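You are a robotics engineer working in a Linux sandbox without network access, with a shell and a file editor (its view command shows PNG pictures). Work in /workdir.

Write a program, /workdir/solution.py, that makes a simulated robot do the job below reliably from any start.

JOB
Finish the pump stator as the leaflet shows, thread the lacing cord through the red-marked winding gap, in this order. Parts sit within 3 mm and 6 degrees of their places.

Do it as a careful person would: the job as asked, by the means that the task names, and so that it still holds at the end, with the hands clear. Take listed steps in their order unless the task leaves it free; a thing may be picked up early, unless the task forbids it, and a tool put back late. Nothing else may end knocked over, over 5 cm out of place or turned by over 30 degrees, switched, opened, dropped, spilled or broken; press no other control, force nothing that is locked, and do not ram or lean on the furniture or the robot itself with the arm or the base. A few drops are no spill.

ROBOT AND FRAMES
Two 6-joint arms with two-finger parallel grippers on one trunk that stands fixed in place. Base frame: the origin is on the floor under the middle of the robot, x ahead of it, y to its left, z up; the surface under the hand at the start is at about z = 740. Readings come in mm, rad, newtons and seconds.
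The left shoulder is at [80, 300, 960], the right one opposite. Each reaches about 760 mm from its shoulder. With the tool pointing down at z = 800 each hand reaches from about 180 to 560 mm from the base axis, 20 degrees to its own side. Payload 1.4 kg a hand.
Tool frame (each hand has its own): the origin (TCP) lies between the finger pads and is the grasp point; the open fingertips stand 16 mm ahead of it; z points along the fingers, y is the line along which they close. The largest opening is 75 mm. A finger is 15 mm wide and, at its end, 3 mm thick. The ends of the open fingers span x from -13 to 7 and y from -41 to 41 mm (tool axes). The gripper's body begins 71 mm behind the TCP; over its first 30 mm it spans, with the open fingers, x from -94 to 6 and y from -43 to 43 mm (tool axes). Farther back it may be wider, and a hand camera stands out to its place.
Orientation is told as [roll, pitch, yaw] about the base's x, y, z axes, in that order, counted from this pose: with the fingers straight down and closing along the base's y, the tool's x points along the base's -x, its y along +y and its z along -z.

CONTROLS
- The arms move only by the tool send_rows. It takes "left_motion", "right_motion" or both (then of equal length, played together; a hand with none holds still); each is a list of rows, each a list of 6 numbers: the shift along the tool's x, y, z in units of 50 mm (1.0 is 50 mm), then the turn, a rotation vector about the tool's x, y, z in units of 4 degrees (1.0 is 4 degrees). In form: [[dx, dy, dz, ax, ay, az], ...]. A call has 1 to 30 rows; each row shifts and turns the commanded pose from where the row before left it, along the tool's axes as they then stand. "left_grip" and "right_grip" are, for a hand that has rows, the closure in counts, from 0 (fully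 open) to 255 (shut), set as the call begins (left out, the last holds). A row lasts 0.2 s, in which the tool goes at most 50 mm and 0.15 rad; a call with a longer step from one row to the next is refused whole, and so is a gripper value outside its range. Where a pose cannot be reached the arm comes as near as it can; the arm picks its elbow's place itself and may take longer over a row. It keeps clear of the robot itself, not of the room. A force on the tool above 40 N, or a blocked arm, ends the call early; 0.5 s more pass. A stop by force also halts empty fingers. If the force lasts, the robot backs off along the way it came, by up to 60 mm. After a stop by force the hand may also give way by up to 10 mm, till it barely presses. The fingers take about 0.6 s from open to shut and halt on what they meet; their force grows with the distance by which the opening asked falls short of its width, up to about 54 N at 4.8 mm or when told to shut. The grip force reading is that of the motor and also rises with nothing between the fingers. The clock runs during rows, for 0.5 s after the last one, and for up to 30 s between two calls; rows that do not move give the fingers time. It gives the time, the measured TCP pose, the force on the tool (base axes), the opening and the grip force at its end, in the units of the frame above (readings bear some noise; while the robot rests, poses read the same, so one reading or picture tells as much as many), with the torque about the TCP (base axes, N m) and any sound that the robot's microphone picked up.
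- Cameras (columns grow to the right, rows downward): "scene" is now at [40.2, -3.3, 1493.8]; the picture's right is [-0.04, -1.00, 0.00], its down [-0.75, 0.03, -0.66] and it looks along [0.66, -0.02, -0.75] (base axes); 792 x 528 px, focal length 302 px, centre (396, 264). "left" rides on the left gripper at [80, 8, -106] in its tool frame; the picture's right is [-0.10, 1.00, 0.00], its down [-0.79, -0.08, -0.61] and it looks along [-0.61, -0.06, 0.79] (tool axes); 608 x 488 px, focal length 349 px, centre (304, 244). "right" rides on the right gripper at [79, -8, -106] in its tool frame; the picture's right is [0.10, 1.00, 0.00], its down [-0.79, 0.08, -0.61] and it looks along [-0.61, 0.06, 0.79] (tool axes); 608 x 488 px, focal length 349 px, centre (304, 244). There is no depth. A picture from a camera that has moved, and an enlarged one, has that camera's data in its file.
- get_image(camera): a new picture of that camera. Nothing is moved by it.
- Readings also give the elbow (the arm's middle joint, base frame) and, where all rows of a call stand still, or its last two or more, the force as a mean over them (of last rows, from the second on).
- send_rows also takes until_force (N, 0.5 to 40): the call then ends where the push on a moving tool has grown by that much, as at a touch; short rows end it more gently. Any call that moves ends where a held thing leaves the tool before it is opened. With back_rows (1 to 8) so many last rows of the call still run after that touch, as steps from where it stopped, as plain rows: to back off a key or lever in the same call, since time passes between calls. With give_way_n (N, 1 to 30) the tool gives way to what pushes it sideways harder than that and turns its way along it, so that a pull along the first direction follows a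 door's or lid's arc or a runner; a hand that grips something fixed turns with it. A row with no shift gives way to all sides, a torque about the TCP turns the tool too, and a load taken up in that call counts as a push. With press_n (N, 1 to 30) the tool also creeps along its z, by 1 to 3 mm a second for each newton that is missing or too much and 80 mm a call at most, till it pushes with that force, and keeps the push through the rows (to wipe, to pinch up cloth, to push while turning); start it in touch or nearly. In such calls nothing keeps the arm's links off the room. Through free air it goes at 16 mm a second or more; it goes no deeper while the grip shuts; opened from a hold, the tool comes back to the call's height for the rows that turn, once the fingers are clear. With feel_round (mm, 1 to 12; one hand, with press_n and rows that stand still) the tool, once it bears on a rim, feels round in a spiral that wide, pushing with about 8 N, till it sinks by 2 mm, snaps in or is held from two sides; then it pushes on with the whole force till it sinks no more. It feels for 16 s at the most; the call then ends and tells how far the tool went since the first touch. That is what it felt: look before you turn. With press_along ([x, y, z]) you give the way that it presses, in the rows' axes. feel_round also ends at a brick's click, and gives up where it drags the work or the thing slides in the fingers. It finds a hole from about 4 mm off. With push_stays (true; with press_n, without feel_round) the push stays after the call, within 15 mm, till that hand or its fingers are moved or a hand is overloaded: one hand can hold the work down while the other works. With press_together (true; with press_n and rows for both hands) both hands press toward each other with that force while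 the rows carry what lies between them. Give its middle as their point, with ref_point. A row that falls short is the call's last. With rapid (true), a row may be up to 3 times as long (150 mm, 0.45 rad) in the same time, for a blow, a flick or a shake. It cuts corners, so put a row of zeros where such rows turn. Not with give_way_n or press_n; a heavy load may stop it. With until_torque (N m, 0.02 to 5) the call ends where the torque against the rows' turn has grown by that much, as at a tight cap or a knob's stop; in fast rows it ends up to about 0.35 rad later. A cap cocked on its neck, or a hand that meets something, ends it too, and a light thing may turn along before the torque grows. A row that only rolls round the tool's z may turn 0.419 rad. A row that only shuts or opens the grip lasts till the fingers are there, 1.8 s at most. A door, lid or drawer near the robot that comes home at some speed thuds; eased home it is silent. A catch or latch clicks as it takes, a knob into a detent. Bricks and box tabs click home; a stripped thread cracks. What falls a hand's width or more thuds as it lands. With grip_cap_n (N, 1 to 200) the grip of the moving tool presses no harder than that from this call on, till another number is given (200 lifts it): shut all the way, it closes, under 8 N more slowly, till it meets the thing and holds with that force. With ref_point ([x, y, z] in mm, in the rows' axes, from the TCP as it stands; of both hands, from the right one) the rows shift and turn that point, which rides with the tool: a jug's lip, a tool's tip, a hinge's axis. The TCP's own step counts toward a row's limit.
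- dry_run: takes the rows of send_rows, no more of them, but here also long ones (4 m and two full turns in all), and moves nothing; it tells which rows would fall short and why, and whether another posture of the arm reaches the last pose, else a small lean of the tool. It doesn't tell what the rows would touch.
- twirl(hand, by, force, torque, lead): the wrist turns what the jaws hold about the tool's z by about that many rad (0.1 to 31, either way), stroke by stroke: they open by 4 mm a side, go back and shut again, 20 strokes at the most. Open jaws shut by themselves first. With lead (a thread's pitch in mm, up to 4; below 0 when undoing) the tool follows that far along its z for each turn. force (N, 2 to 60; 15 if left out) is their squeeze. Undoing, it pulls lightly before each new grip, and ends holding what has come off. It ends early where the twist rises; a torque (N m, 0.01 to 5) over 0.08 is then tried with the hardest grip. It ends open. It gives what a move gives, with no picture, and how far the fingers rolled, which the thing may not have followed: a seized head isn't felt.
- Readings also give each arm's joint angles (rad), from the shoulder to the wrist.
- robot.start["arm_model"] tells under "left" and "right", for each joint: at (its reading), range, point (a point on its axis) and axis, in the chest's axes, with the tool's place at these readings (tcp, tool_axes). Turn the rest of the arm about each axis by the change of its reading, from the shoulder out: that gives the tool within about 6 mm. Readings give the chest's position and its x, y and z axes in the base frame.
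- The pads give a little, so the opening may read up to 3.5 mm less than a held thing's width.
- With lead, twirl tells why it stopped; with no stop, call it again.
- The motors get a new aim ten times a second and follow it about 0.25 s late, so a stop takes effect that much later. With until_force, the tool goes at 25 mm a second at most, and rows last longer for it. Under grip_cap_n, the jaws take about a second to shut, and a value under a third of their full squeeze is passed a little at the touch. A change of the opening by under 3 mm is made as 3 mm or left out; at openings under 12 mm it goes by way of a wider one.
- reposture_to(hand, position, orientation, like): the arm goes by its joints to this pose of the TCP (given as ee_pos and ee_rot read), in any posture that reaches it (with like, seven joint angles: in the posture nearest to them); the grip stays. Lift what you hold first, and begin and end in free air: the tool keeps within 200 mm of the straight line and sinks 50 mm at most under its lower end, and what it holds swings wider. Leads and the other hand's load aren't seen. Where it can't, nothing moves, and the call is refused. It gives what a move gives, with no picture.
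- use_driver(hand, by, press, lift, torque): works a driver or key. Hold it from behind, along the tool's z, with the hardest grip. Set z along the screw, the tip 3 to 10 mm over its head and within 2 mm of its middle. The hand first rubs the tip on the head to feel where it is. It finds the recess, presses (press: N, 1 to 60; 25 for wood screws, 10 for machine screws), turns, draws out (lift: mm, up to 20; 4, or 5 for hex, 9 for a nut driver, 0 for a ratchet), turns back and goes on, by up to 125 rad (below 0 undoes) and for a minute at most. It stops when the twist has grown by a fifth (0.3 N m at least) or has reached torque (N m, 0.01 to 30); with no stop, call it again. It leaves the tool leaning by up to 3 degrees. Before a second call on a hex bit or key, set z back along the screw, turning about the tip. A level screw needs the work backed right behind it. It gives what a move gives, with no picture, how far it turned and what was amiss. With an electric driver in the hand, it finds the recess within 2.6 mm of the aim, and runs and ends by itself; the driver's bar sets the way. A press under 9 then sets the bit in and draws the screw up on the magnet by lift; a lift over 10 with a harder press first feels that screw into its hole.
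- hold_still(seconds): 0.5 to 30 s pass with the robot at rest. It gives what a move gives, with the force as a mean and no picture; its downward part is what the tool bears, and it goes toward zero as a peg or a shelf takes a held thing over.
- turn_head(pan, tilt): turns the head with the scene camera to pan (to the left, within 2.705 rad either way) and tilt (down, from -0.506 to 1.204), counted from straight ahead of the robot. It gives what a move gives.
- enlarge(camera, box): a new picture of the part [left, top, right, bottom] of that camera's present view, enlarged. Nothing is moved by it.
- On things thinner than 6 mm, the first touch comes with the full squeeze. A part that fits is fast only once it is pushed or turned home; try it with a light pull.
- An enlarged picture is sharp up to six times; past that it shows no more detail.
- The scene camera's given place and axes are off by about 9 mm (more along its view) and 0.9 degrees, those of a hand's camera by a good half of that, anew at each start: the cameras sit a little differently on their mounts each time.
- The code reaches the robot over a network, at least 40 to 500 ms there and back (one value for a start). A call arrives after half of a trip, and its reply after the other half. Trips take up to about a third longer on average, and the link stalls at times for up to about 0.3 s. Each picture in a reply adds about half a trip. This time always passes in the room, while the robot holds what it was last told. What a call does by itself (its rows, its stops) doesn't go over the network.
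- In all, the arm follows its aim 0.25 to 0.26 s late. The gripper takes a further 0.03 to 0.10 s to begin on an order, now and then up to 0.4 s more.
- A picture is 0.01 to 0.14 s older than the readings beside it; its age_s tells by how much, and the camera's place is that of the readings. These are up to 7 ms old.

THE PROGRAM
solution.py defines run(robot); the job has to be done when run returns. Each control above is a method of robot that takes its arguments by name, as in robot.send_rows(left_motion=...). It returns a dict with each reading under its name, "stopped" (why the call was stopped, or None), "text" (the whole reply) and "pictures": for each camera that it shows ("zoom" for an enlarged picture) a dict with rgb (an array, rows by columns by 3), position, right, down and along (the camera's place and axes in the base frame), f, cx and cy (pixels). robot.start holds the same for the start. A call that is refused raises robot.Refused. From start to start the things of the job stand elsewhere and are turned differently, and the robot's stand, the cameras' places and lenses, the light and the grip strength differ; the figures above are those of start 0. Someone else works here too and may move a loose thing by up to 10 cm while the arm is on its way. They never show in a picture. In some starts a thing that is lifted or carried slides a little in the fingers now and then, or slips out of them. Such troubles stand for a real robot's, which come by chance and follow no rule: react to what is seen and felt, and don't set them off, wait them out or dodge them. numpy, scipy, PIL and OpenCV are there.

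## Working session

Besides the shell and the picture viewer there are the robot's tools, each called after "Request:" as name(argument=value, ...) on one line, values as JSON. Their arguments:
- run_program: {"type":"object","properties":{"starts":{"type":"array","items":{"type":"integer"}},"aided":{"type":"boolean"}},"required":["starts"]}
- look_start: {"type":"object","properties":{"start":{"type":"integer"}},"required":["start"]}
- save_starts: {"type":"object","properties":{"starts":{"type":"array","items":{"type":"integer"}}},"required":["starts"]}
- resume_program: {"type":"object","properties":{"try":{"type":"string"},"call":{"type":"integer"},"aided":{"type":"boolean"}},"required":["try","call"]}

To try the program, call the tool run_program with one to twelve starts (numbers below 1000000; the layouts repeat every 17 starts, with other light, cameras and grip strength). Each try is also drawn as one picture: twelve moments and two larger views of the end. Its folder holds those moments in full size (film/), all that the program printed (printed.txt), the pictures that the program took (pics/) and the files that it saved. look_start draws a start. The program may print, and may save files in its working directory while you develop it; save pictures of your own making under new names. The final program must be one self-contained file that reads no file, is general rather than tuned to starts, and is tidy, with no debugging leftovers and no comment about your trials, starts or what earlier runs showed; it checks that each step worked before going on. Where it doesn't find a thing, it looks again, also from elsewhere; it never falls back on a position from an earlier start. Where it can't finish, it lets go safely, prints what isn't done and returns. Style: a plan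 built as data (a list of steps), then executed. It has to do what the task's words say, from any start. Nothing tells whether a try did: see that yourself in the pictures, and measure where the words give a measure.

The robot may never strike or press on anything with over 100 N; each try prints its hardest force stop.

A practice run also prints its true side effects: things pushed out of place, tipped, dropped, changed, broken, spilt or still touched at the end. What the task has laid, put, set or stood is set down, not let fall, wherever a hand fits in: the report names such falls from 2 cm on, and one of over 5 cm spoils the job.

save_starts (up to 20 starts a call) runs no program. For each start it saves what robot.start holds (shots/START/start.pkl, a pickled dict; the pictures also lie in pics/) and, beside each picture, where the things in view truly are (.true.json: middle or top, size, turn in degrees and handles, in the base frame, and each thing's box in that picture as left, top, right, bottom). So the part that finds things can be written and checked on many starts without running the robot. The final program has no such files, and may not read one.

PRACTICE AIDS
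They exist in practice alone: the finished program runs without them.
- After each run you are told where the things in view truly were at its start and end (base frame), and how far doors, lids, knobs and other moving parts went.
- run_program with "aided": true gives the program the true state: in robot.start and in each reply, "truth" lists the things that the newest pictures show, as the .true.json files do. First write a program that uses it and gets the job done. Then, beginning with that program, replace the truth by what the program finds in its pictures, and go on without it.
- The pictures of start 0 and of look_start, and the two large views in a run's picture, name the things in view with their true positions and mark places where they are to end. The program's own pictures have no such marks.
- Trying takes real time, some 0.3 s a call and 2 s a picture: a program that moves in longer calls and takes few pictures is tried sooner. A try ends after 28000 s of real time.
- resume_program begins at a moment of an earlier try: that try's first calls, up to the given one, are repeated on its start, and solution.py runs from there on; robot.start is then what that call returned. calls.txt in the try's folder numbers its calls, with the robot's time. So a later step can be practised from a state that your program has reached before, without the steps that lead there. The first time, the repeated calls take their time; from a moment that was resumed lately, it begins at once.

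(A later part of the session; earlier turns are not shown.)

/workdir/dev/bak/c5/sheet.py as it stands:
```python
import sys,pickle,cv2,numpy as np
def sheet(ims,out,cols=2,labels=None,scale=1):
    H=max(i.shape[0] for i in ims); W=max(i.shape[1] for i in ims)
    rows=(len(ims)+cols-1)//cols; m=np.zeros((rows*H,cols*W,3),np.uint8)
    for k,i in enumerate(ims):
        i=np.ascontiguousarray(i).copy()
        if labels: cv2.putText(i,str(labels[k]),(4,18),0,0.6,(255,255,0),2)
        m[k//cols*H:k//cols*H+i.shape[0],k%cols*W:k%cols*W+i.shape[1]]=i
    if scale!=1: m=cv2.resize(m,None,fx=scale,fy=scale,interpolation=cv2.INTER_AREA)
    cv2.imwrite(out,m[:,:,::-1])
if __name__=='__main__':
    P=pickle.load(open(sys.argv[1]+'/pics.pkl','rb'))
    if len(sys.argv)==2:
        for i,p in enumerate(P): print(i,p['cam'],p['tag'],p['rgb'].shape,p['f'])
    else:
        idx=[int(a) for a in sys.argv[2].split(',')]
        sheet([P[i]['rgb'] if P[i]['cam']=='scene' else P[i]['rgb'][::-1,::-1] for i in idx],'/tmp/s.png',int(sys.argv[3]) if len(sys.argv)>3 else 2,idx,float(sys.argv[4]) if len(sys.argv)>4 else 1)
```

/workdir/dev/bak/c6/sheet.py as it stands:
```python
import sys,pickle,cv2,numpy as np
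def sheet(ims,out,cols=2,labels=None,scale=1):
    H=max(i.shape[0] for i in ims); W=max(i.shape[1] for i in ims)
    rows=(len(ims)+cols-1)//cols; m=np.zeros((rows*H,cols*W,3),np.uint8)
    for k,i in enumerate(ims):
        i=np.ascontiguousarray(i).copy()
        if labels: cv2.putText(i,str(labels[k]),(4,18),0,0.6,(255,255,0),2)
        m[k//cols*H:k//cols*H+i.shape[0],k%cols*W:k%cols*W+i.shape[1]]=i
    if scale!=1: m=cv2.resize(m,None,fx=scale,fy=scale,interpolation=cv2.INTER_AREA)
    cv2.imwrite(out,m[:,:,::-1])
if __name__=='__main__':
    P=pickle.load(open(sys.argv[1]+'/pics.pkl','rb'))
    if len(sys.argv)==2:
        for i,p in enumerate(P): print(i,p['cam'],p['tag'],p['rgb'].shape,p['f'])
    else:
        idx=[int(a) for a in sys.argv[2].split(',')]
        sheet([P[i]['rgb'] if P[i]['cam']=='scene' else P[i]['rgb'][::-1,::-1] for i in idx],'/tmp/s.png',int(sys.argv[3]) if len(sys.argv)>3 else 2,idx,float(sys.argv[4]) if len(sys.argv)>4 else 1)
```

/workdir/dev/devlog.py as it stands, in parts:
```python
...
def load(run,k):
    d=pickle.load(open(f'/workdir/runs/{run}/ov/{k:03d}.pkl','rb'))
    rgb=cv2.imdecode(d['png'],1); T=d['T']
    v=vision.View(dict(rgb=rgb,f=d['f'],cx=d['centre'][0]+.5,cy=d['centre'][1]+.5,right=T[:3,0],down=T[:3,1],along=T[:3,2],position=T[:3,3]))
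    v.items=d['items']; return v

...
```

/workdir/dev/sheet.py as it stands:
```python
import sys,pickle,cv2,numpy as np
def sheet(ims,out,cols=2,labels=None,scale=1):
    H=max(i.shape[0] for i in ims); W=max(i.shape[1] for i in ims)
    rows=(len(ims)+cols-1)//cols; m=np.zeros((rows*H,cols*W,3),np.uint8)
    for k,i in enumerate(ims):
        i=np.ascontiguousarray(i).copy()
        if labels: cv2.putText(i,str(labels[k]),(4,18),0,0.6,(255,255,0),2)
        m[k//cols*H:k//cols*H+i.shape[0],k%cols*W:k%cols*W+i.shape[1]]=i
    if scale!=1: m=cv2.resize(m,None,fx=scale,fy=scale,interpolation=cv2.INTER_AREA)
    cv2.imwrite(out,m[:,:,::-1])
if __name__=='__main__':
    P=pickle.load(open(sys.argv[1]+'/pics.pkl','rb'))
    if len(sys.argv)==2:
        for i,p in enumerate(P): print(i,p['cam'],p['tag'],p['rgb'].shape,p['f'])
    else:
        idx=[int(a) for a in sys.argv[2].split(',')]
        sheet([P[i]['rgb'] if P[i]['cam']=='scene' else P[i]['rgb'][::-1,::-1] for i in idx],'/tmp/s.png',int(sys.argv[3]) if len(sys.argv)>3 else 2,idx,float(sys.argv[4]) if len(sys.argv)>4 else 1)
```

Request:
run_program(starts=[34,35,36,41,42,45,46,50], aided=true)

```text
start 34: the program ran to its end; ended at 190 s after 78 calls; force stops 0; side effects: ws wedge5 is still touched; picture: runs/024_start34/film.png
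truly, at the start (base frame, mm): slot wedge middle [546.0, 365.0, 779.0], turned -90.0 degrees; slot wedge middle [546.0, 329.0, 779.0], turned -90.0 degrees; slot wedge middle [546.0, 293.0, 779.0], turned -90.0 degrees; slot wedge middle [546.0, 257.0, 779.0], turned -90.0 degrees; slot wedge middle [546.0, 221.0, 779.0], turned -90.0 degrees; slot wedge middle [546.0, 185.0, 779.0], turned -90.0 degrees; phase separator middle [525.0, -200.0, 766.0], turned -90.0 degrees; phase separator middle [525.0, -248.0, 766.0], turned -90.0 degrees; phase separator middle [525.0, -296.0, 766.0], turned -90.0 degrees; blue lead sleeve middle [525.0, -345.0, 782.0], turned -90.0 degrees; lacing cord middle [500.0, -54.0, 772.0]; red-marked winding gap top [554.0, 4.0, 843.0], turned -45.0 degrees; lacing bodkin middle [517.0, -105.0, 755.0], turned -91.0 degrees; yellow patch lead middle [500.0, 549.0, 743.0]; blue patch lead middle [600.0, 549.0, 743.0]; blue plug middle [626.0, 660.0, 746.0], turned 0.0 degrees
truly, at the end (base frame, mm): slot wedge middle [546.0, 365.0, 779.0], turned -90.0 degrees; slot wedge middle [546.0, 329.0, 779.0], turned -90.0 degrees; slot wedge middle [546.0, 293.0, 779.0], turned -90.0 degrees; slot wedge middle [546.0, 257.0, 779.0], turned -90.0 degrees; slot wedge middle [546.0, 221.0, 779.0], turned -90.0 degrees; slot wedge middle [347.0, -42.0, 892.0], turned -93.0 degrees; phase separator middle [525.0, -200.0, 766.0], turned -90.0 degrees; phase separator middle [525.0, -248.0, 766.0], turned -90.0 degrees; phase separator middle [525.0, -296.0, 766.0], turned -90.0 degrees; red lead sleeve middle [525.0, -382.0, 782.0], turned -90.0 degrees; yellow lead sleeve middle [525.0, -419.0, 782.0], turned -90.0 degrees; blue lead sleeve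 middle [525.0, -345.0, 782.0], turned -90.0 degrees; lacing cord middle [500.0, -54.0, 772.0]; lacing bodkin middle [517.0, -105.0, 755.0], turned -91.0 degrees
gave up slot wedge at 56.25 degrees no clear way for the right arm

start 35: the program ran to its end; ended at 667 s after 390 calls; force stops 0; side effects: ws wedge1 is still touched; picture: runs/024_start35/film.png
truly, at the start (base frame, mm): slot wedge middle [496.0, 365.0, 779.0], turned -90.0 degrees; slot wedge middle [496.0, 329.0, 779.0], turned -90.0 degrees; slot wedge middle [496.0, 293.0, 779.0], turned -90.0 degrees; slot wedge middle [496.0, 257.0, 779.0], turned -90.0 degrees; slot wedge middle [496.0, 221.0, 779.0], turned -90.0 degrees; slot wedge middle [496.0, 185.0, 779.0], turned -90.0 degrees; phase separator middle [475.0, -200.0, 766.0], turned -90.0 degrees; phase separator middle [475.0, -248.0, 766.0], turned -90.0 degrees; phase separator middle [475.0, -296.0, 766.0], turned -90.0 degrees; red lead sleeve middle [475.0, -382.0, 782.0], turned -90.0 degrees; yellow lead sleeve middle [475.0, -419.0, 782.0], turned -90.0 degrees; blue lead sleeve middle [475.0, -345.0, 782.0], turned -90.0 degrees; lacing cord middle [454.0, -55.0, 772.0]; red-marked winding gap top [504.0, 4.0, 843.0], turned -45.0 degrees; lacing bodkin middle [488.0, -113.0, 746.0], turned -91.0 degrees; yellow patch lead middle [450.0, 549.0, 743.0]
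truly, at the end (base frame, mm): slot wedge middle [496.0, 365.0, 779.0], turned -90.0 degrees; slot wedge middle [290.0, -5.0, 860.0], turned -87.0 degrees; slot wedge middle [496.0, 293.0, 779.0], turned -90.0 degrees; slot wedge middle [496.0, 257.0, 779.0], turned -90.0 degrees; slot wedge middle [496.0, 221.0, 779.0], turned -90.0 degrees; slot wedge middle [343.0, -386.0, 741.0], turned 174.0 degrees; phase separator middle [475.0, -200.0, 766.0], turned -90.0 degrees; phase separator middle [475.0, -248.0, 766.0], turned -90.0 degrees; red lead sleeve middle [475.0, -382.0, 782.0], turned -90.0 degrees; blue lead sleeve middle [475.0, -345.0, 782.0], turned -90.0 degrees; lacing cord middle [454.0, -55.0, 772.0]; red-marked winding gap top [504.0, 4.0, 843.0], turned -45.0 degrees; lacing bodkin middle [488.0, -113.0, 746.0], turned -91.0 degrees; pump stator leaflet middle [770.0, 58.0, 873.0], turned -95.0 degrees
gave up slot wedge at 56.25 degrees no clear way for the right arm

start 36: the program ran to its end; ended at 1700 s after 1254 calls; force stops 0; side effects: ws wedge4 is still touched; picture: runs/024_start36/film.png
truly, at the start (base frame, mm): slot wedge middle [496.0, 315.0, 779.0], turned -90.0 degrees; slot wedge middle [496.0, 279.0, 779.0], turned -90.0 degrees; slot wedge middle [496.0, 243.0, 779.0], turned -90.0 degrees; slot wedge middle [496.0, 207.0, 779.0], turned -90.0 degrees; slot wedge middle [496.0, 171.0, 779.0], turned -90.0 degrees; slot wedge middle [496.0, 135.0, 779.0], turned -90.0 degrees; phase separator middle [475.0, -250.0, 766.0], turned -90.0 degrees; phase separator middle [475.0, -298.0, 766.0], turned -90.0 degrees; phase separator middle [475.0, -346.0, 766.0], turned -90.0 degrees; red lead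 sleeve middle [475.0, -432.0, 782.0], turned -90.0 degrees; yellow lead sleeve middle [475.0, -469.0, 782.0], turned -90.0 degrees; blue lead sleeve middle [475.0, -395.0, 782.0], turned -90.0 degrees; lacing cord middle [453.0, -103.0, 772.0]; red-marked winding gap top [504.0, -46.0, 843.0], turned -45.0 degrees; lacing bodkin middle [481.0, -153.0, 755.0], turned -86.0 degrees; yellow patch lead middle [450.0, 499.0, 743.0]
truly, at the end (base frame, mm): slot wedge middle [496.0, 315.0, 779.0], turned -90.0 degrees; slot wedge middle [496.0, 279.0, 779.0], turned -90.0 degrees; slot wedge middle [496.0, 243.0, 779.0], turned -90.0 degrees; slot wedge middle [496.0, 207.0, 779.0], turned -90.0 degrees; slot wedge middle [580.0, 19.0, 875.0], turned -56.0 degrees; slot wedge middle [570.0, 32.0, 813.0], turned -35.0 degrees; phase separator middle [475.0, -250.0, 766.0], turned -90.0 degrees; phase separator middle [475.0, -298.0, 766.0], turned -90.0 degrees; lacing cord middle [453.0, -103.0, 772.0]; red-marked winding gap top [504.0, -46.0, 843.0], turned -45.0 degrees; lacing bodkin middle [481.0, -153.0, 755.0], turned -86.0 degrees; pump stator leaflet middle [843.0, -129.0, 873.0], turned -91.0 degrees; yellow patch lead middle [450.0, 499.0, 743.0]; blue patch lead middle [550.0, 499.0, 743.0]
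gave up slot wedge at 33.75 degrees it keeps sliding in the fingers

start 41: the program ran to its end; ended at 2848 s after 1563 calls; force stops 0; side effects: none; picture: runs/024_start41/film.png
truly, at the start (base frame, mm): slot wedge middle [446.0, 465.0, 779.0], turned -90.0 degrees; slot wedge middle [446.0, 429.0, 779.0], turned -90.0 degrees; slot wedge middle [446.0, 393.0, 779.0], turned -90.0 degrees; slot wedge middle [446.0, 357.0, 779.0], turned -90.0 degrees; slot wedge middle [446.0, 321.0, 779.0], turned -90.0 degrees; slot wedge middle [446.0, 285.0, 779.0], turned -90.0 degrees; phase separator middle [425.0, -100.0, 766.0], turned -90.0 degrees; phase separator middle [425.0, -148.0, 766.0], turned -90.0 degrees; phase separator middle [425.0, -196.0, 766.0], turned -90.0 degrees; red lead sleeve middle [425.0, -282.0, 782.0], turned -90.0 degrees; yellow lead sleeve middle [425.0, -319.0, 782.0], turned -90.0 degrees; blue lead sleeve middle [425.0, -245.0, 782.0], turned -90.0 degrees; lacing cord middle [400.0, 45.0, 773.0]; red-marked winding gap top [454.0, 104.0, 843.0], turned -45.0 degrees; lacing bodkin middle [419.0, -19.0, 755.0], turned -89.0 degrees; pump stator leaflet middle [764.0, 241.0, 873.0], turned -82.0 degrees
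truly, at the end (base frame, mm): slot wedge middle [532.0, 170.0, 813.0], turned -56.0 degrees; slot wedge middle [520.0, 183.0, 813.0], turned -34.0 degrees; slot wedge middle [539.0, 154.0, 813.0], turned -79.0 degrees; slot wedge middle [539.0, 137.0, 813.0], turned -101.0 degrees; slot wedge middle [520.0, 108.0, 813.0], turned -146.0 degrees; slot wedge middle [532.0, 120.0, 813.0], turned -122.0 degrees; phase separator middle [467.0, -112.0, 742.0], turned 4.0 degrees; phase separator middle [387.0, 24.0, 743.0], turned 121.0 degrees; phase separator middle [380.0, 45.0, 742.0], turned 26.0 degrees; red lead sleeve middle [521.0, 206.0, 896.0], turned 32.0 degrees; yellow lead sleeve middle [495.0, 210.0, 896.0], turned -76.0 degrees; blue lead sleeve middle [470.0, 205.0, 896.0], turned -17.0 degrees; lacing cord middle [411.0, 121.0, 818.0]; red-marked winding gap top [454.0, 104.0, 843.0], turned -45.0 degrees; yellow patch lead middle [400.0, 649.0, 743.0]; lacing bodkin middle [360.0, 192.0, 742.0], turned -131.0 degrees
gave up phase separator at 22.5 degrees the phase separator is not where it should be
gave up phase separator at -22.5 degrees the phase separator is not where it should be
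gave up phase separator at -67.5 degrees no finger reaches the phase separator

start 42: the program ran to its end; ended at 1846 s after 1021 calls; force stops 0; side effects: none; picture: runs/024_start42/film.png
truly, at the start (base frame, mm): slot wedge middle [546.0, 315.0, 779.0], turned -90.0 degrees; slot wedge middle [546.0, 279.0, 779.0], turned -90.0 degrees; slot wedge middle [546.0, 243.0, 779.0], turned -90.0 degrees; slot wedge middle [546.0, 207.0, 779.0], turned -90.0 degrees; slot wedge middle [546.0, 171.0, 779.0], turned -90.0 degrees; slot wedge middle [546.0, 135.0, 779.0], turned -90.0 degrees; phase separator middle [525.0, -250.0, 766.0], turned -90.0 degrees; phase separator middle [525.0, -298.0, 766.0], turned -90.0 degrees; phase separator middle [525.0, -346.0, 766.0], turned -90.0 degrees; red lead sleeve middle [525.0, -432.0, 782.0], turned -90.0 degrees; yellow lead sleeve middle [525.0, -469.0, 782.0], turned -90.0 degrees; blue lead sleeve middle [525.0, -395.0, 782.0], turned -90.0 degrees; lacing cord middle [501.0, -105.0, 772.0]; red-marked winding gap top [554.0, -46.0, 843.0], turned -45.0 degrees; yellow patch lead middle [500.0, 499.0, 743.0]; blue patch lead middle [600.0, 499.0, 743.0]
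truly, at the end (base frame, mm): slot wedge middle [620.0, -42.0, 813.0], turned -145.0 degrees; slot wedge middle [639.0, 4.0, 813.0], turned -82.0 degrees; slot wedge middle [632.0, -30.0, 813.0], turned -124.0 degrees; slot wedge middle [639.0, -14.0, 813.0], turned -99.0 degrees; slot wedge middle [632.0, 20.0, 813.0], turned -53.0 degrees; slot wedge middle [620.0, 32.0, 813.0], turned -35.0 degrees; phase separator middle [650.0, 17.0, 867.0], turned -68.0 degrees; phase separator middle [618.0, -60.0, 868.0], turned -157.0 degrees; phase separator middle [650.0, -28.0, 868.0], turned -114.0 degrees; red lead sleeve middle [621.0, 55.0, 896.0], turned -60.0 degrees; yellow lead sleeve middle [596.0, 61.0, 896.0], turned 60.0 degrees; blue lead sleeve middle [570.0, 56.0, 896.0], turned 19.0 degrees; lacing cord middle [523.0, -15.0, 824.0]; red-marked winding gap top [554.0, -46.0, 843.0], turned -45.0 degrees; yellow patch lead middle [500.0, 499.0, 743.0]; yellow plug middle [474.0, 610.0, 746.0], turned 0.0 degrees

start 45: the program ran to its end; ended at 1862 s after 968 calls; force stops 0; side effects: none; picture: runs/024_start45/film.png
truly, at the start (base frame, mm): slot wedge middle [546.0, 265.0, 779.0], turned -90.0 degrees; slot wedge middle [546.0, 229.0, 779.0], turned -90.0 degrees; slot wedge middle [546.0, 193.0, 779.0], turned -90.0 degrees; slot wedge middle [546.0, 157.0, 779.0], turned -90.0 degrees; slot wedge middle [546.0, 121.0, 779.0], turned -90.0 degrees; slot wedge middle [546.0, 85.0, 779.0], turned -90.0 degrees; phase separator middle [525.0, -300.0, 766.0], turned -90.0 degrees; phase separator middle [525.0, -348.0, 766.0], turned -90.0 degrees; phase separator middle [525.0, -396.0, 766.0], turned -90.0 degrees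; red lead sleeve middle [525.0, -482.0, 782.0], turned -90.0 degrees; yellow lead sleeve middle [525.0, -519.0, 782.0], turned -90.0 degrees; blue lead sleeve middle [525.0, -445.0, 782.0], turned -90.0 degrees; lacing cord middle [502.0, -154.0, 772.0]; red-marked winding gap top [554.0, -96.0, 843.0], turned -45.0 degrees; yellow patch lead middle [500.0, 449.0, 743.0]; blue patch lead middle [600.0, 449.0, 743.0]
truly, at the end (base frame, mm): slot wedge middle [639.0, -63.0, 813.0], turned -100.0 degrees; slot wedge middle [620.0, -92.0, 813.0], turned -147.0 degrees; slot wedge middle [632.0, -30.0, 813.0], turned -56.0 degrees; slot wedge middle [619.0, -18.0, 813.0], turned -33.0 degrees; phase separator middle [649.0, -78.0, 868.0], turned -114.0 degrees; phase separator middle [617.0, -110.0, 868.0], turned -158.0 degrees; blue lead sleeve middle [571.0, 6.0, 896.0], turned -51.0 degrees; lacing cord middle [529.0, -63.0, 824.0]; lacing bodkin middle [500.0, 43.0, 742.0], turned -83.0 degrees; yellow patch lead middle [500.0, 449.0, 743.0]; blue patch lead middle [600.0, 449.0, 743.0]; pump stator leaflet middle [873.0, -176.0, 873.0], turned -88.0 degrees
exception

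start 46: the program ran to its end; ended at 146 s after 60 calls; force stops 0; side effects: ws wedge3 is still touched; ws sleeve blue is still touched; picture: runs/024_start46/film.png
truly, at the start (base frame, mm): slot wedge middle [496.0, 415.0, 779.0], turned -90.0 degrees; slot wedge middle [496.0, 379.0, 779.0], turned -90.0 degrees; slot wedge middle [496.0, 343.0, 779.0], turned -90.0 degrees; slot wedge middle [496.0, 307.0, 779.0], turned -90.0 degrees; slot wedge middle [496.0, 271.0, 779.0], turned -90.0 degrees; slot wedge middle [496.0, 235.0, 779.0], turned -90.0 degrees; phase separator middle [475.0, -150.0, 766.0], turned -90.0 degrees; phase separator middle [475.0, -198.0, 766.0], turned -90.0 degrees; phase separator middle [475.0, -246.0, 766.0], turned -90.0 degrees; red lead sleeve middle [475.0, -332.0, 782.0], turned -90.0 degrees; yellow lead sleeve middle [475.0, -369.0, 782.0], turned -90.0 degrees; blue lead sleeve middle [475.0, -295.0, 782.0], turned -90.0 degrees; lacing cord middle [452.0, -4.0, 772.0]; red-marked winding gap top [504.0, 54.0, 843.0], turned -45.0 degrees; yellow patch lead middle [450.0, 599.0, 743.0]; yellow plug middle [424.0, 710.0, 746.0], turned 0.0 degrees
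truly, at the end (base frame, mm): slot wedge middle [496.0, 415.0, 779.0], turned -90.0 degrees; slot wedge middle [496.0, 379.0, 779.0], turned -90.0 degrees; slot wedge middle [496.0, 343.0, 779.0], turned -90.0 degrees; slot wedge middle [319.0, -5.0, 891.0], turned -94.0 degrees; slot wedge middle [496.0, 271.0, 779.0], turned -90.0 degrees; slot wedge middle [496.0, 235.0, 779.0], turned -90.0 degrees; phase separator middle [475.0, -150.0, 766.0], turned -90.0 degrees; yellow lead sleeve middle [475.0, -369.0, 782.0], turned -90.0 degrees; lacing cord middle [452.0, -4.0, 772.0]; red-marked winding gap top [504.0, 54.0, 843.0], turned -45.0 degrees; lacing bodkin middle [478.0, -53.0, 755.0], turned -94.0 degrees; pump stator leaflet middle [765.0, -4.0, 873.0], turned -96.0 degrees
gave up slot wedge at 56.25 degrees no clear way for the right arm

start 50: the program ran to its end; ended at 2232 s after 1318 calls; force stops 0; side effects: none; picture: runs/024_start50/film.png
truly, at the start (base frame, mm): slot wedge middle [446.0, 465.0, 779.0], turned -90.0 degrees; slot wedge middle [446.0, 429.0, 779.0], turned -90.0 degrees; slot wedge middle [446.0, 393.0, 779.0], turned -90.0 degrees; slot wedge middle [446.0, 357.0, 779.0], turned -90.0 degrees; slot wedge middle [446.0, 321.0, 779.0], turned -90.0 degrees; slot wedge middle [446.0, 285.0, 779.0], turned -90.0 degrees; phase separator middle [425.0, -100.0, 766.0], turned -90.0 degrees; phase separator middle [425.0, -148.0, 766.0], turned -90.0 degrees; phase separator middle [425.0, -196.0, 766.0], turned -90.0 degrees; red lead sleeve middle [425.0, -282.0, 782.0], turned -90.0 degrees; yellow lead sleeve middle [425.0, -319.0, 782.0], turned -90.0 degrees; blue lead sleeve middle [425.0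, -245.0, 782.0], turned -90.0 degrees; lacing cord middle [406.0, 47.0, 772.0]; red-marked winding gap top [454.0, 104.0, 843.0], turned -45.0 degrees; lacing bodkin middle [443.0, -6.0, 742.0], turned -90.0 degrees; pump stator leaflet middle [758.0, 133.0, 873.0], turned -85.0 degrees
truly, at the end (base frame, mm): slot wedge middle [532.0, 170.0, 813.0], turned -56.0 degrees; slot wedge middle [520.0, 182.0, 813.0], turned -34.0 degrees; slot wedge middle [539.0, 154.0, 813.0], turned -79.0 degrees; slot wedge middle [539.0, 136.0, 813.0], turned -101.0 degrees; slot wedge middle [532.0, 120.0, 813.0], turned -124.0 degrees; slot wedge middle [520.0, 108.0, 813.0], turned -147.0 degrees; phase separator middle [477.0, -109.0, 742.0], turned 167.0 degrees; phase separator middle [506.0, -157.0, 742.0], turned 7.0 degrees; lacing cord middle [406.0, 47.0, 772.0]; lacing bodkin middle [460.0, -8.0, 742.0], turned -109.0 degrees; pump stator leaflet middle [758.0, 133.0, 873.0], turned -85.0 degrees
gave up phase separator at -22.5 degrees the phase separator is not where it should be
gave up phase separator at -67.5 degrees the phase separator is not where it should be
gave up bodkin in the marked gap no clear way for the left arm
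exception
```

```bash
cd /workdir/dev; for s in 34 46; do echo "--- $s"; ./lg 024_start$s "===== 5" 22 150; done; grep -h "STOPPED\|TEXT" ../runs/024*/log.txt | sed 's/^ *[0-9]* c[0-9]* t[0-9]* //' | sed 's/[0-9.]\+/N/g' | sort | uniq -c | sort -rn | head
```

```text
--- 34
  115 c40 t91 ===== 5 slot wedge at 56.25 degrees cpu 25 MB 141 
  115 c40 t91 CHECKPOINT 40 step 5 
  126 c40 t91 chain 87.25 [('left', 5), ('right', 35), ('left', 29), ('right', 7)] 33.00 
  126 c40 t91 vantage left 1.00 1 [-133.47  -80.47   83.17] 
  133 c42 t115 look left slot wedge 0.88 75 [ 1.09 -0.62 -1.76  0.02 -0.29 -0.35] [2.1  1.28 0.9 ] [ov12]
  137 c45 t121 look left slot wedge 1.00 81 [ 2.9   3.47 -0.18  0.76 -1.27  1.3 ] [1.46 0.16 0.14] [ov13]
  142 c48 t128 closed 8.00 [-0.18  0.64 -0.38  0.19  0.29  0.15] [-1.23  0.3   0.54] 
  146 c50 t131 held slot wedge 0.99 113 [-1.79 -0.37 -0.68 -0.34  1.29 -0.05] [ov14]
  146 c50 t131 chain 87.25 [('left', 64), ('right', 35), ('left', 29), ('right', 7)] 33.00 
  156 c52 t138 held slot wedge 1.00 114 [-1.97 -0.21 -0.61 -0.2   1.2   0.28] [ov15]
  156 c52 t138 CHECKPOINT 52 meeting 
  162 c52 t138 vantage right 0.77 4 [-23.79 -94.43 218.37] 
  171 c54 t149 look right slot wedge 0.97 77 [ 4.91  0.73  0.61  0.56 -0.43  1.75] [0.25 1.43 3.66] [ov16]
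  180 c55 t156 TEXT ["right hand out of reach, approached as far as the arm can: row 17 (row 17: the arm would meet the robot's body; short by 12.0 mm
  181 c56 t157 TEXT ["right hand out of reach, approached as far as the arm can: row 1 (row 1: the arm would meet the robot's body; short by 4.0 mm an
  182 c57 t158 TEXT ["right hand out of reach, approached as far as the arm can: row 1 (row 1: the arm would meet the robot's body; short by 12.0 mm a
  183 c58 t159 TEXT ["right hand out of reach, approached as far as the arm can: row 1 (row 1: the arm would meet the robot's body; short by 12.0 mm a
  184 c59 t160 TEXT ["right hand out of reach, approached as far as the arm can: row 1 (row 1: the arm would meet the robot's body; short by 12.0 mm a
  185 c60 t161 TEXT ["right hand out of reach, approached as far as the arm can: row 1 (row 1: the arm would meet the robot's body; short by 11.0 mm a
  186 c61 t162 TEXT ["right hand out of reach, approached as far as the arm can: row 1 (row 1: the arm would meet the robot's body; short by 11.0 mm a
  187 c62 t162 look right slot wedge 0.99 93 [-0.65 -0.24  0.4  -0.16  0.42  0.2 ] [0.44 0.7  0.98] [ov17]
  190 c63 t166 TEXT ['right hand out of reach, approached as far as the arm can: row 11 (row 11: joint 4 at its end (1 is at the shoulder); short by 1
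--- 46
   91 c31 t82 ===== 5 slot wedge at 56.25 degrees cpu 20 MB 139 
   91 c31 t82 CHECKPOINT 31 step 5 
   99 c31 t82 chain 85.69 [('left', 4), ('right', 36), ('left', 61), ('right', 5)] 33.00 
   99 c31 t82 vantage left 1.00 1 [-133.47  -80.47   83.17] 
  105 c33 t94 look left slot wedge 0.90 76 [-0.56 -0.93 -2.63  0.53 -0.18 -0.45] [2.08 1.27 0.92] [ov12]
  109 c36 t100 look left slot wedge 1.00 81 [ 1.25  0.98  0.75  0.65 -0.84 -0.17] [1.43 0.17 0.18] [ov13]
  113 c39 t105 closed 7.60 [ 0.03 -0.6  -0.51  0.04  0.02 -0.23] [-0.98  0.05  0.95] 
  117 c41 t108 held slot wedge 1.00 111 [-0.35  0.61 -0.39  0.76  0.17 -0.31] [ov14]
  118 c41 t108 chain 84.94 [('left', 64), ('right', 36), ('left', 61), ('right', 5)] 33.00 
  126 c43 t114 held slot wedge 0.99 110 [-0.51  0.49 -0.34  0.56  0.08  0.06] [ov15]
  126 c43 t114 CHECKPOINT 43 meeting 
  131 c43 t114 vantage right 0.73 1 [  14.51 -186.68  147.88] 
  138 c45 t120 look right slot wedge 0.99 88 [-1.49  2.21  3.41  0.75  0.26  0.19] [0.77 2.91 2.53] [ov16]
  140 c46 t120 TROUBLE no clear way for the right arm Traceback (most recent call last):
arm.Unreachable: no clear way for the right arm
 [ov17]
  140 c46 t120 CHECKPOINT 46 trouble 
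  141 c46 t120 chain 84.94 [('left', 64), ('right', 36), ('left', 61), ('right', 5)] 33.00 
  142 c47 t120 held slot wedge 1.00 110 [-0.52  0.36 -0.32  0.46  0.1   0.05] [ov18]
  142 c47 t120 CHECKPOINT 47 meeting 
  145 c47 t120 no vantage right 
  148 c48 t120 TROUBLE the right camera has no place to look from Traceback (most recent call last):
     12 TEXT ["right hand out of reach, approached as far as the arm can: row N (row N: the arm would meet the robot's body; short by N mm and N rad)"] 
      1 TEXT ['right hand out of reach, approached as far as the arm can: row N (row N: joint N at its end (N is at the shoulder); short by N mm and N rad)'] 
      1 TEXT ['heard: thud'] 
      1 STOPPED stopped in row N (right hand): the arm was blocked; the commanded pose is now the measured one 
```

```bash
cd /workdir/dev; for s in 35 36 41 42 45 50; do echo "--- $s"; grep -h "=====\|chain\|TROUBLE\|GAVE" ../runs/024_start$s/log.txt | python3 -c "
import sys,re
out=[];first=False;tr=0
for l in sys.stdin:
    if '=====' in l: out.append('\n'+l.split()[4]+'@'+l.split()[2]+' c'+l.split()[1][1:]); first=True
    elif 'chain' in l and first: out.append(''.join(a[0]+b for a,b in re.findall(r\"'(\w+)', (\d+)\",l))); first=False
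    elif 'TROUBLE' in l: out.append('!'+' '.join(l.split()[4:9]))
print(' '.join(out).replace('\n',' | ')[110:1100])
"; done
```

```text
--- 35
wedge is not !no clear way for the !no clear way for the !the right camera has no !no clear way for the
--- 36
 in the !it keeps sliding in the !it keeps sliding in the !it keeps sliding in the !it keeps sliding in the !it keeps sliding in the
--- 41
  | 8@t341 c210 l5  | 9@t402 c253 l5  | 10@t480 c302 l5  | 11@t544 c346 l55 !the phase separator is not !the phase separator is not !the phase separator is not !the right arm was stopped: !no grip takes it there !the phase separator is not  | 12@t951 c535 !the phase separator is not  !the phase separator is not !the phase separator is not !the phase separator is not !the phase separator is not !the phase separator is not  | 13@t1782 c950 !the phase separator is not  !the phase separator is not !the phase separator is not !the phase separator is not !no finger reaches the phase !no finger reaches the phase  | 14@t2240 c1205 l5  | 15@t2375 c1290 r17  | 16@t2454 c1344 l3  | 17@t2563 c1422  | 18@t2590 c1429 r71 !the fingers missed the lacing !the lacing bodkin is not !the fingers missed the lacing  | 19@t2746 c1510  | 20@t2794 c1542  | 21@t2838 c1560
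--- 42
  | 8@t451 c248 l6  | 9@t575 c323 l6  | 10@t748 c439 l7  | 11@t843 c497 r29l70  | 12@t1006 c580 r56l83r31  | 13@t1209 c672 r29  | 14@t1290 c715 r5  | 15@t1377 c766 r15  | 16@t1474 c824 r14  | 17@t1569 c883  | 18@t1598 c890 r18  | 19@t1702 c949  | 20@t1771 c989  | 21@t1837 c1019
--- 45
8  | 8@t626 c328 l7  | 9@t776 c416 l7  | 10@t857 c460 l7  | 11@t942 c506 r30l69  | 12@t1139 c596 r30  | 13@t1226 c643 r28  | 14@t1306 c687 r5  | 15@t1404 c740 r15  | 16@t1506 c796 r3  | 17@t1626 c863  | 18@t1655 c870 r18  | 19@t1748 c918  | 20@t1810 c950  | 21@t1862 c968
--- 50
  | 8@t425 c257 l5  | 9@t491 c301 l5  | 10@t557 c343 l5  | 11@t622 c384 l55 !the phase separator is not !the phase separator is not  | 12@t742 c458 !the phase separator is not  !the phase separator is not !the phase separator is not !the phase separator is not !the phase separator is not !the phase separator is not  | 13@t1281 c785 !the phase separator is not  !the phase separator is not !the phase separator is not !the phase separator is not !the phase separator is not !the phase separator is not  | 14@t1827 c1104 l4  | 15@t1948 c1186 l6  | 16@t2035 c1237 l3  | 17@t2114 c1284  | 18@t2157 c1297 !no clear way for the  !no clear way for the !no clear way for the !no clear way for the !no clear way for the !no clear way for the  | 19@t2226 c1318
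```

```bash
cd /workdir/dev; cat > sm <<'E'
#!/bin/bash
# sm RUN: one line per run: step@time, first chain, troubles
grep -h "=====\|chain\|TROUBLE\|GAVE\|SLID\|nudged\|ENTRY" /workdir/runs/$1/log.txt | python3 -c "
import sys,re,itertools
out=[];first=False
for l in sys.stdin:
    w=l.split()
    if '=====' in l:
        if int(w[4])>4: out.append('| '+w[4]+' '+w[1]+' '+w[2])
        first=True
    elif 'chain' in l:
        if first: out.append(''.join(a[0]+b for a,b in re.findall(r\"'(\w+)', (\d+)\",l))); first=False
    elif 'TROUBLE' in l: out.append('!'+'_'.join(x[:6] for x in l.split('Traceback')[0].split()[4:] if x!='the')[:30]); first=True
    elif 'SLID' in l: out.append('SW' if 'watcher' in l else 'S')
    elif 'nudged' in l: out.append('N')
    elif 'ENTRY' in l: out.append('e' if 'True' in l else 'e?')
print('$1',' '.join(k+(f'*{n}' if n>1 else '') for k,g in itertools.groupby(out) for n in [len(list(g))])[:${2:-900}])
"
E
chmod +x sm; for s in 35 36 42 45 41; do ./sm 024_start$s 700; done; ./lg 024_start50 "===== 11" 24 150
```

```text
024_start35 | 5 c31 t95 r9 SW*2 S SW*5 e SW*2 e SW*3 S SW S SW*2 e SW*2 e? SW*3 S SW*4 e SW*4 e? SW*2 e !it_keeps_slidin_in_finger r64 SW e SW e !slot_wedge_is_not_where_it_sho  !no_clear_way_for_right_arm  !no_clear_way_for_right_arm  !right_camera_has_no_place_to_l  !no_clear_way_for_right_arm 
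024_start36 | 5 c30 t83 r5 e*3 SW | 6 c111 t205 r7 e? SW e S SW*3 e S SW*2 e S SW*2 e S SW*2 e S SW !it_keeps_slidin_in_finger r64 SW S SW*2 e S SW*2 S SW*2 e S SW*4 e S SW*2 e S SW*2 S SW*2 e S SW*2 e S SW !it_keeps_slidin_in_finger r64 SW S SW*2 e S SW*2 e S SW*2 e S SW*2 e S SW*2 S SW*2 e SW e S SW*2 e !it_keeps_slidin_in_finger r64 SW*2 e S SW*2 e SW*2 S SW*2 e S SW*2 S SW*2 e S SW*2 e S SW S SW*2 e S SW !it_keeps_slidin_in_finger r64 SW e S SW*2 e S SW*2 e S SW*2 e S SW*2 e S SW*2 e S SW !it_keeps_slidin_in_finger r64 SW e S SW*2 e SW*2 e S SW S SW*2 e S SW*2 e S SW*2 e S SW*2 e S !it_keeps_slidin_in_finger
024_start42 | 5 c33 t99 r7 SW e*2 | 6 c122 t244 r9 e SW | 7 c176 t335 l8 e?*3 | 8 c248 t451 l6 SW e SW e SW | 9 c323 t575 l6 SW e?*3 | 10 c439 t748 l7 e | 11 c497 t843 r29l70 e N | 12 c580 t1006 r56l83r31 e N | 13 c672 t1209 r29 S e | 14 c715 t1290 r5 e | 15 c766 t1377 r15 e | 16 c824 t1474 r14 e | 17 c883 t1569 | 18 c890 t1598 r18 e | 19 c949 t1702 | 20 c989 t1771 | 21 c1019 t1837
024_start45 | 5 c32 t104 r5 SW e S SW e | 6 c118 t269 r5 SW*2 e S SW S SW e S SW S SW*2 e S SW e | 7 c267 t516 r8 e SW | 8 c328 t626 l7 e?*3 | 9 c416 t776 l7 e | 10 c460 t857 l7 e | 11 c506 t942 r30l69 SW S e N | 12 c596 t1139 r30 e | 13 c643 t1226 r28 e | 14 c687 t1306 r5 e | 15 c740 t1404 r15 S e | 16 c796 t1506 r3 e*2 | 17 c863 t1626 | 18 c870 t1655 r18 e | 19 c918 t1748 | 20 c950 t1810 | 21 c968 t1862
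024_start41 | 5 c31 t83 l5 e?*3 | 6 c100 t186 l5 e?*3 | 7 c168 t279 l5 e | 8 c210 t341 l5 e SW | 9 c253 t402 l5 SW e | 10 c302 t480 l5 e | 11 c346 t544 l55 !phase_separa_is_not_where_it_s  !phase_separa_is_not_where_it_s  !phase_separa_is_not_where_it_s  !right_arm_was_stoppe_stoppe_in  !no_grip_takes_it_there  !phase_separa_is_not_where_it_s  | 12 c535 t951 !phase_separa_is_not_where_it_s  !phase_separa_is_not_where_it_s  !phase_separa_is_not_where_it_s  !phase_separa_is_not_where_it_s  !phase_separa_is_not_where_it_s  !phase_separa_is_not_where_it_s  | 13 c950 t1782 !phase_separa_is_not_where_it_s  !phase_separa_is_not_where_it_s  !phase_separa_is_not_where_it_s  !phase_separa_is_not_where_it_s  !no_f
  922 c384 t622 ===== 11 phase separator at 22.5 degrees cpu 118 MB 137 
  922 c384 t622 CHECKPOINT 384 step 11 
  922 c384 t622 chain 1.83 [('left', 55)] 0.00 
  922 c384 t622 vantage left 1.00 1 [-99.32 127.47 150.09] 
  933 c387 t632 look left phase separator 0.88 82 [-0.07 -1.41  1.23 -1.23 -0.3   0.28] [1.53 2.09 1.9 ] [ov218]
  941 c391 t639 look left phase separator 0.43 47 [-0.49  0.71  1.82  0.45  0.25  0.18] [0.17 1.58 0.66] [ov219]
  952 c397 t649 closed 0.60 [ 0.83 -0.63  0.46  0.41  0.23 -0.2 ] [ 2.2  -1.6  -0.27] 
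  957 c399 t651   wide 0.23 24 [ 2.31 -0.55 -2.52 -0.17 -2.97  0.65] 
  957 c399 t651 held phase separator 0.21 20 [ 0.12 -0.19  0.03 -0.14 -0.14 -0.24] [ov220]
  959 c400 t651 TROUBLE the phase separator is not where it should be Traceback (most recent call last):
arm.Lost: the phase separator is not where it should be
 [ov221]
  959 c400 t651 CHECKPOINT 400 trouble 
  959 c400 t651 chain 2.48 [('left', 55)] 0.00 
  959 c400 t651 vantage left 1.00 1 [ 81.27  93.02 140.65] 
  965 c402 t656 look left phase separator 0.46 43 [-0.85 -3.78  1.27 -0.62 -0.51  0.5 ] [1.4  1.57 2.01] [ov222]
  971 c406 t663 look left phase separator 0.54 55 [ 0.04  0.25  1.33 -0.07  0.68 -0.47] [0.17 1.46 0.64] [ov223]
  980 c413 t674 closed 0.30 [-1.8   0.6  -1.37  0.   -0.07  0.01] [-0.99  1.22  0.24] 
  985 c415 t677   wide 0.24 26 [ 2.67 -4.63 -2.43 -4.92 -3.27  0.3 ] 
  985 c415 t677 held phase separator 0.25 27 [-0.27  0.46 -0.27  0.33  0.13 -0.23] [ov224]
  986 c416 t677 TROUBLE the phase separator is not where it should be Traceback (most recent call last):
arm.Lost: the phase separator is not where it should be
 [ov225]
  986 c416 t677 CHECKPOINT 416 trouble 
```

```bash
cd /workdir/dev; ./lg 024_start41 "===== 11" 10 130 | grep "held\|look"; cat > ov2.py <<'E'
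import sys,cv2,devlog
from sheet import sheet
# ov2.py cols scale run:idx[r] ... (r = raw picture)
ims=[];names=[]
for a in sys.argv[3:]:
    run,idx=a.split(':')
    for i in idx.split(','):
        if i.endswith('r'):
            im=devlog.load(run,int(i[:-1])).rgb; im=im[::-1,::-1] if im.shape[1]<700 else im
        else: im=cv2.imread(f'/workdir/runs/{run}/ov/{int(i):03d}.jpg')[:,:,::-1]
        ims.append(im if im.shape[1]<700 else cv2.resize(im,(608,405))); names.append(run[-2:]+':'+i)
sheet(ims,'/tmp/s.png',int(sys.argv[1]),names,float(sys.argv[2]))
E
./py ov2.py 3 0.7 024_start50:218,219,220,222,223,224
```

```text
  788 c349 t553 look left phase separator 0.86 82 [ 2.4  -5.38  2.07 -1.22 -0.3   0.31] [1.62 2.1  1.88] [ov187]
  795 c353 t559 look left phase separator 0.37 41 [-0.79  0.85  1.99  0.27 -1.02  0.21] [0.16 1.54 0.67] [ov188]
  810 c359 t568 held phase separator 0.12 12 [ 0.25 -0.12  0.05 -0.05 -0.23  0.01] [ov189]
```

View /tmp/s.png

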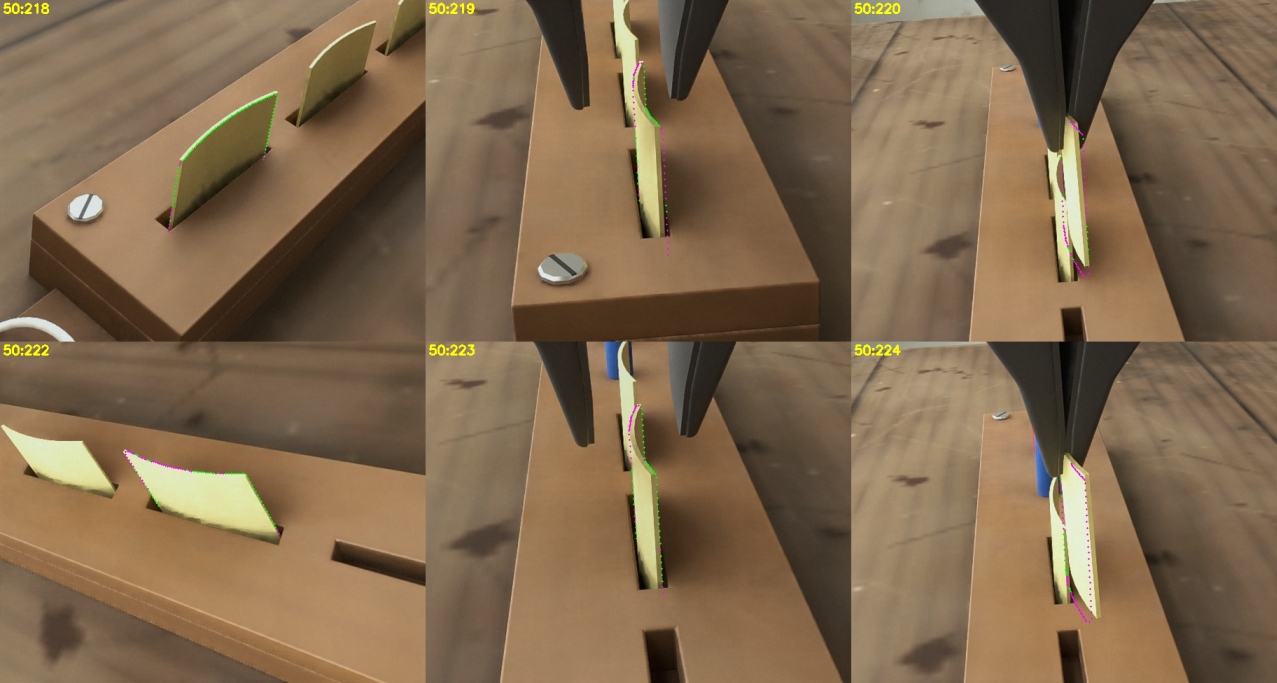

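```bash
cd /workdir/dev; ./lg 024_start36 "===== 6" 62 135 | grep -v "stator\|CHECK\|vantage"
```

```text
  276 c111 t205 ===== 6 slot wedge at 33.75 degrees cpu 47 MB 139 
  277 c111 t205 chain 9.42 [('right', 7)] 33.00 
  287 c114 t218 look right slot wedge 0.85 78 [ 1.44  1.25  2.09  1.7  -0.96 -0.2 ] [2.   1.23 0.97] [ov66]
  291 c117 t224 look right slot wedge 0.98 87 [ 0.6  -1.31  1.51 -0.41 -0.75  0.29] [1.37 0.14 0.13] [ov67]
  295 c120 t230 closed 7.70 [-0.85  0.4   0.15  0.06  0.11  0.42] [-1.78 -3.07  0.54] 
  299 c122 t232 held slot wedge 0.99 108 [-0.91 -0.48  0.45 -0.39  0.59  0.22] [ov68]
  299 c122 t232 chain 3.64 [('right', 64)] 33.00 
  318 c126 t244 held slot wedge 1.00 108 [-0.36 -0.29  0.35 -0.19  0.28  0.13] [ov71]
  321 c127 t244 watched 0.94 93 [-0.62 -0.71 -0.02  0.32 -0.29  0.22] [ov73]
  330 c133 t254 held slot wedge 0.85 93 [-0.77 -0.2   0.44 -0.16  0.39 -0.  ] [ov75]
  332 c134 t254   wide 0.68 0.64 -> 0.69 0.64 [-0.61 -0.42  0.02  0.06 -0.05 -0.26] 
  332 c134 t254 watched 0.68 48 [-0.49 -0.47  0.08  0.05 -0.1  -0.29] [ov77]
  338 c137 t258 held slot wedge 0.86 94 [-0.87 -0.3   0.42 -0.28  0.44  0.02] [ov79]
  340 c138 t258   wide 0.69 0.62 -> 0.64 0.59 [-0.77 -0.53  0.   -0.02  0.05 -0.15] 
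  340 c138 t258 watched 0.69 42 [-0.57 -0.57  0.15  0.06 -0.04 -0.14] [ov81]
  340 c138 t258 AT 4.41 [-0.18 -0.09  0.  ] 
  350 c144 t266 held slot wedge 0.83 49 [ 0.22  0.05  0.5   0.08 -0.19 -0.02] [ov83]
  352 c145 t266   wide 0.48 0.50 -> 0.68 0.60 [10.31  7.21 -0.65 -0.15  0.14 -0.15] 
  352 c145 t266 watched 0.48 22 [-4.72 -4.   -0.38 -0.43  0.6  -0.06] [ov85]
  352 c145 t266 ENTRY False -8.39 [1.03 1.39 0.  ] 
  357 c147 t271 held slot wedge 0.83 91 [-0.72 -0.24  0.47 -0.19  0.33 -0.  ] [ov86]
  358 c148 t271 held slot wedge 0.86 93 [-0.55 -0.19  0.43 -0.15  0.25  0.01] [ov88]
  360 c149 t271   wide 0.74 0.66 -> 0.72 0.67 [-0.62 -0.44  0.04  0.14 -0.18 -0.29] 
  360 c149 t271 watched 0.74 51 [-0.5  -0.48  0.07  0.16 -0.22 -0.31] [ov90]
  370 c155 t279 held slot wedge 0.84 92 [-0.79 -0.3   0.45 -0.28  0.39  0.04] [ov92]
  373 c156 t279   wide 0.64 0.59 -> 0.62 0.59 [-0.53 -0.38  0.06  0.21 -0.29 -0.2 ] 
  373 c156 t279 watched 0.64 39 [-0.4  -0.43  0.11  0.26 -0.31 -0.22] [ov94]
  373 c156 t279 AT 4.70 [-0.15  0.57  0.  ] 
  382 c162 t288 held slot wedge 0.80 49 [ 0.19 -0.08  0.5  -0.04 -0.2  -0.03] [ov96]
  384 c163 t288   wide 0.47 0.38 -> 0.58 0.56 [10.33  7.17  6.33 -0.18  0.11 -0.07] 
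  384 c163 t288 watched 0.58 26 [10.33  7.17  6.33 -0.18  0.11 -0.07] [ov98]
  384 c163 t288 SLID by watcher 
  384 c163 t288 ENTRY True -1.59 [11.44  8.54  0.  ] 
  389 c165 t292   wide 0.85 88 [-15.52  -0.37  -3.84  -0.6    6.95   0.45] 
  389 c165 t292 SLID 
  389 c165 t292 held slot wedge 0.85 88 [-15.52  -0.37  -3.84  -0.6    6.95   0.45] [ov99]
  390 c165 t292 chain 9.94 [('right', 64)] 30.00 
```

```bash
cd /workdir/dev; ./py ov2.py 3 0.7 024_start36:81,85,98,83,96,96r
```

```text
(no output)
```

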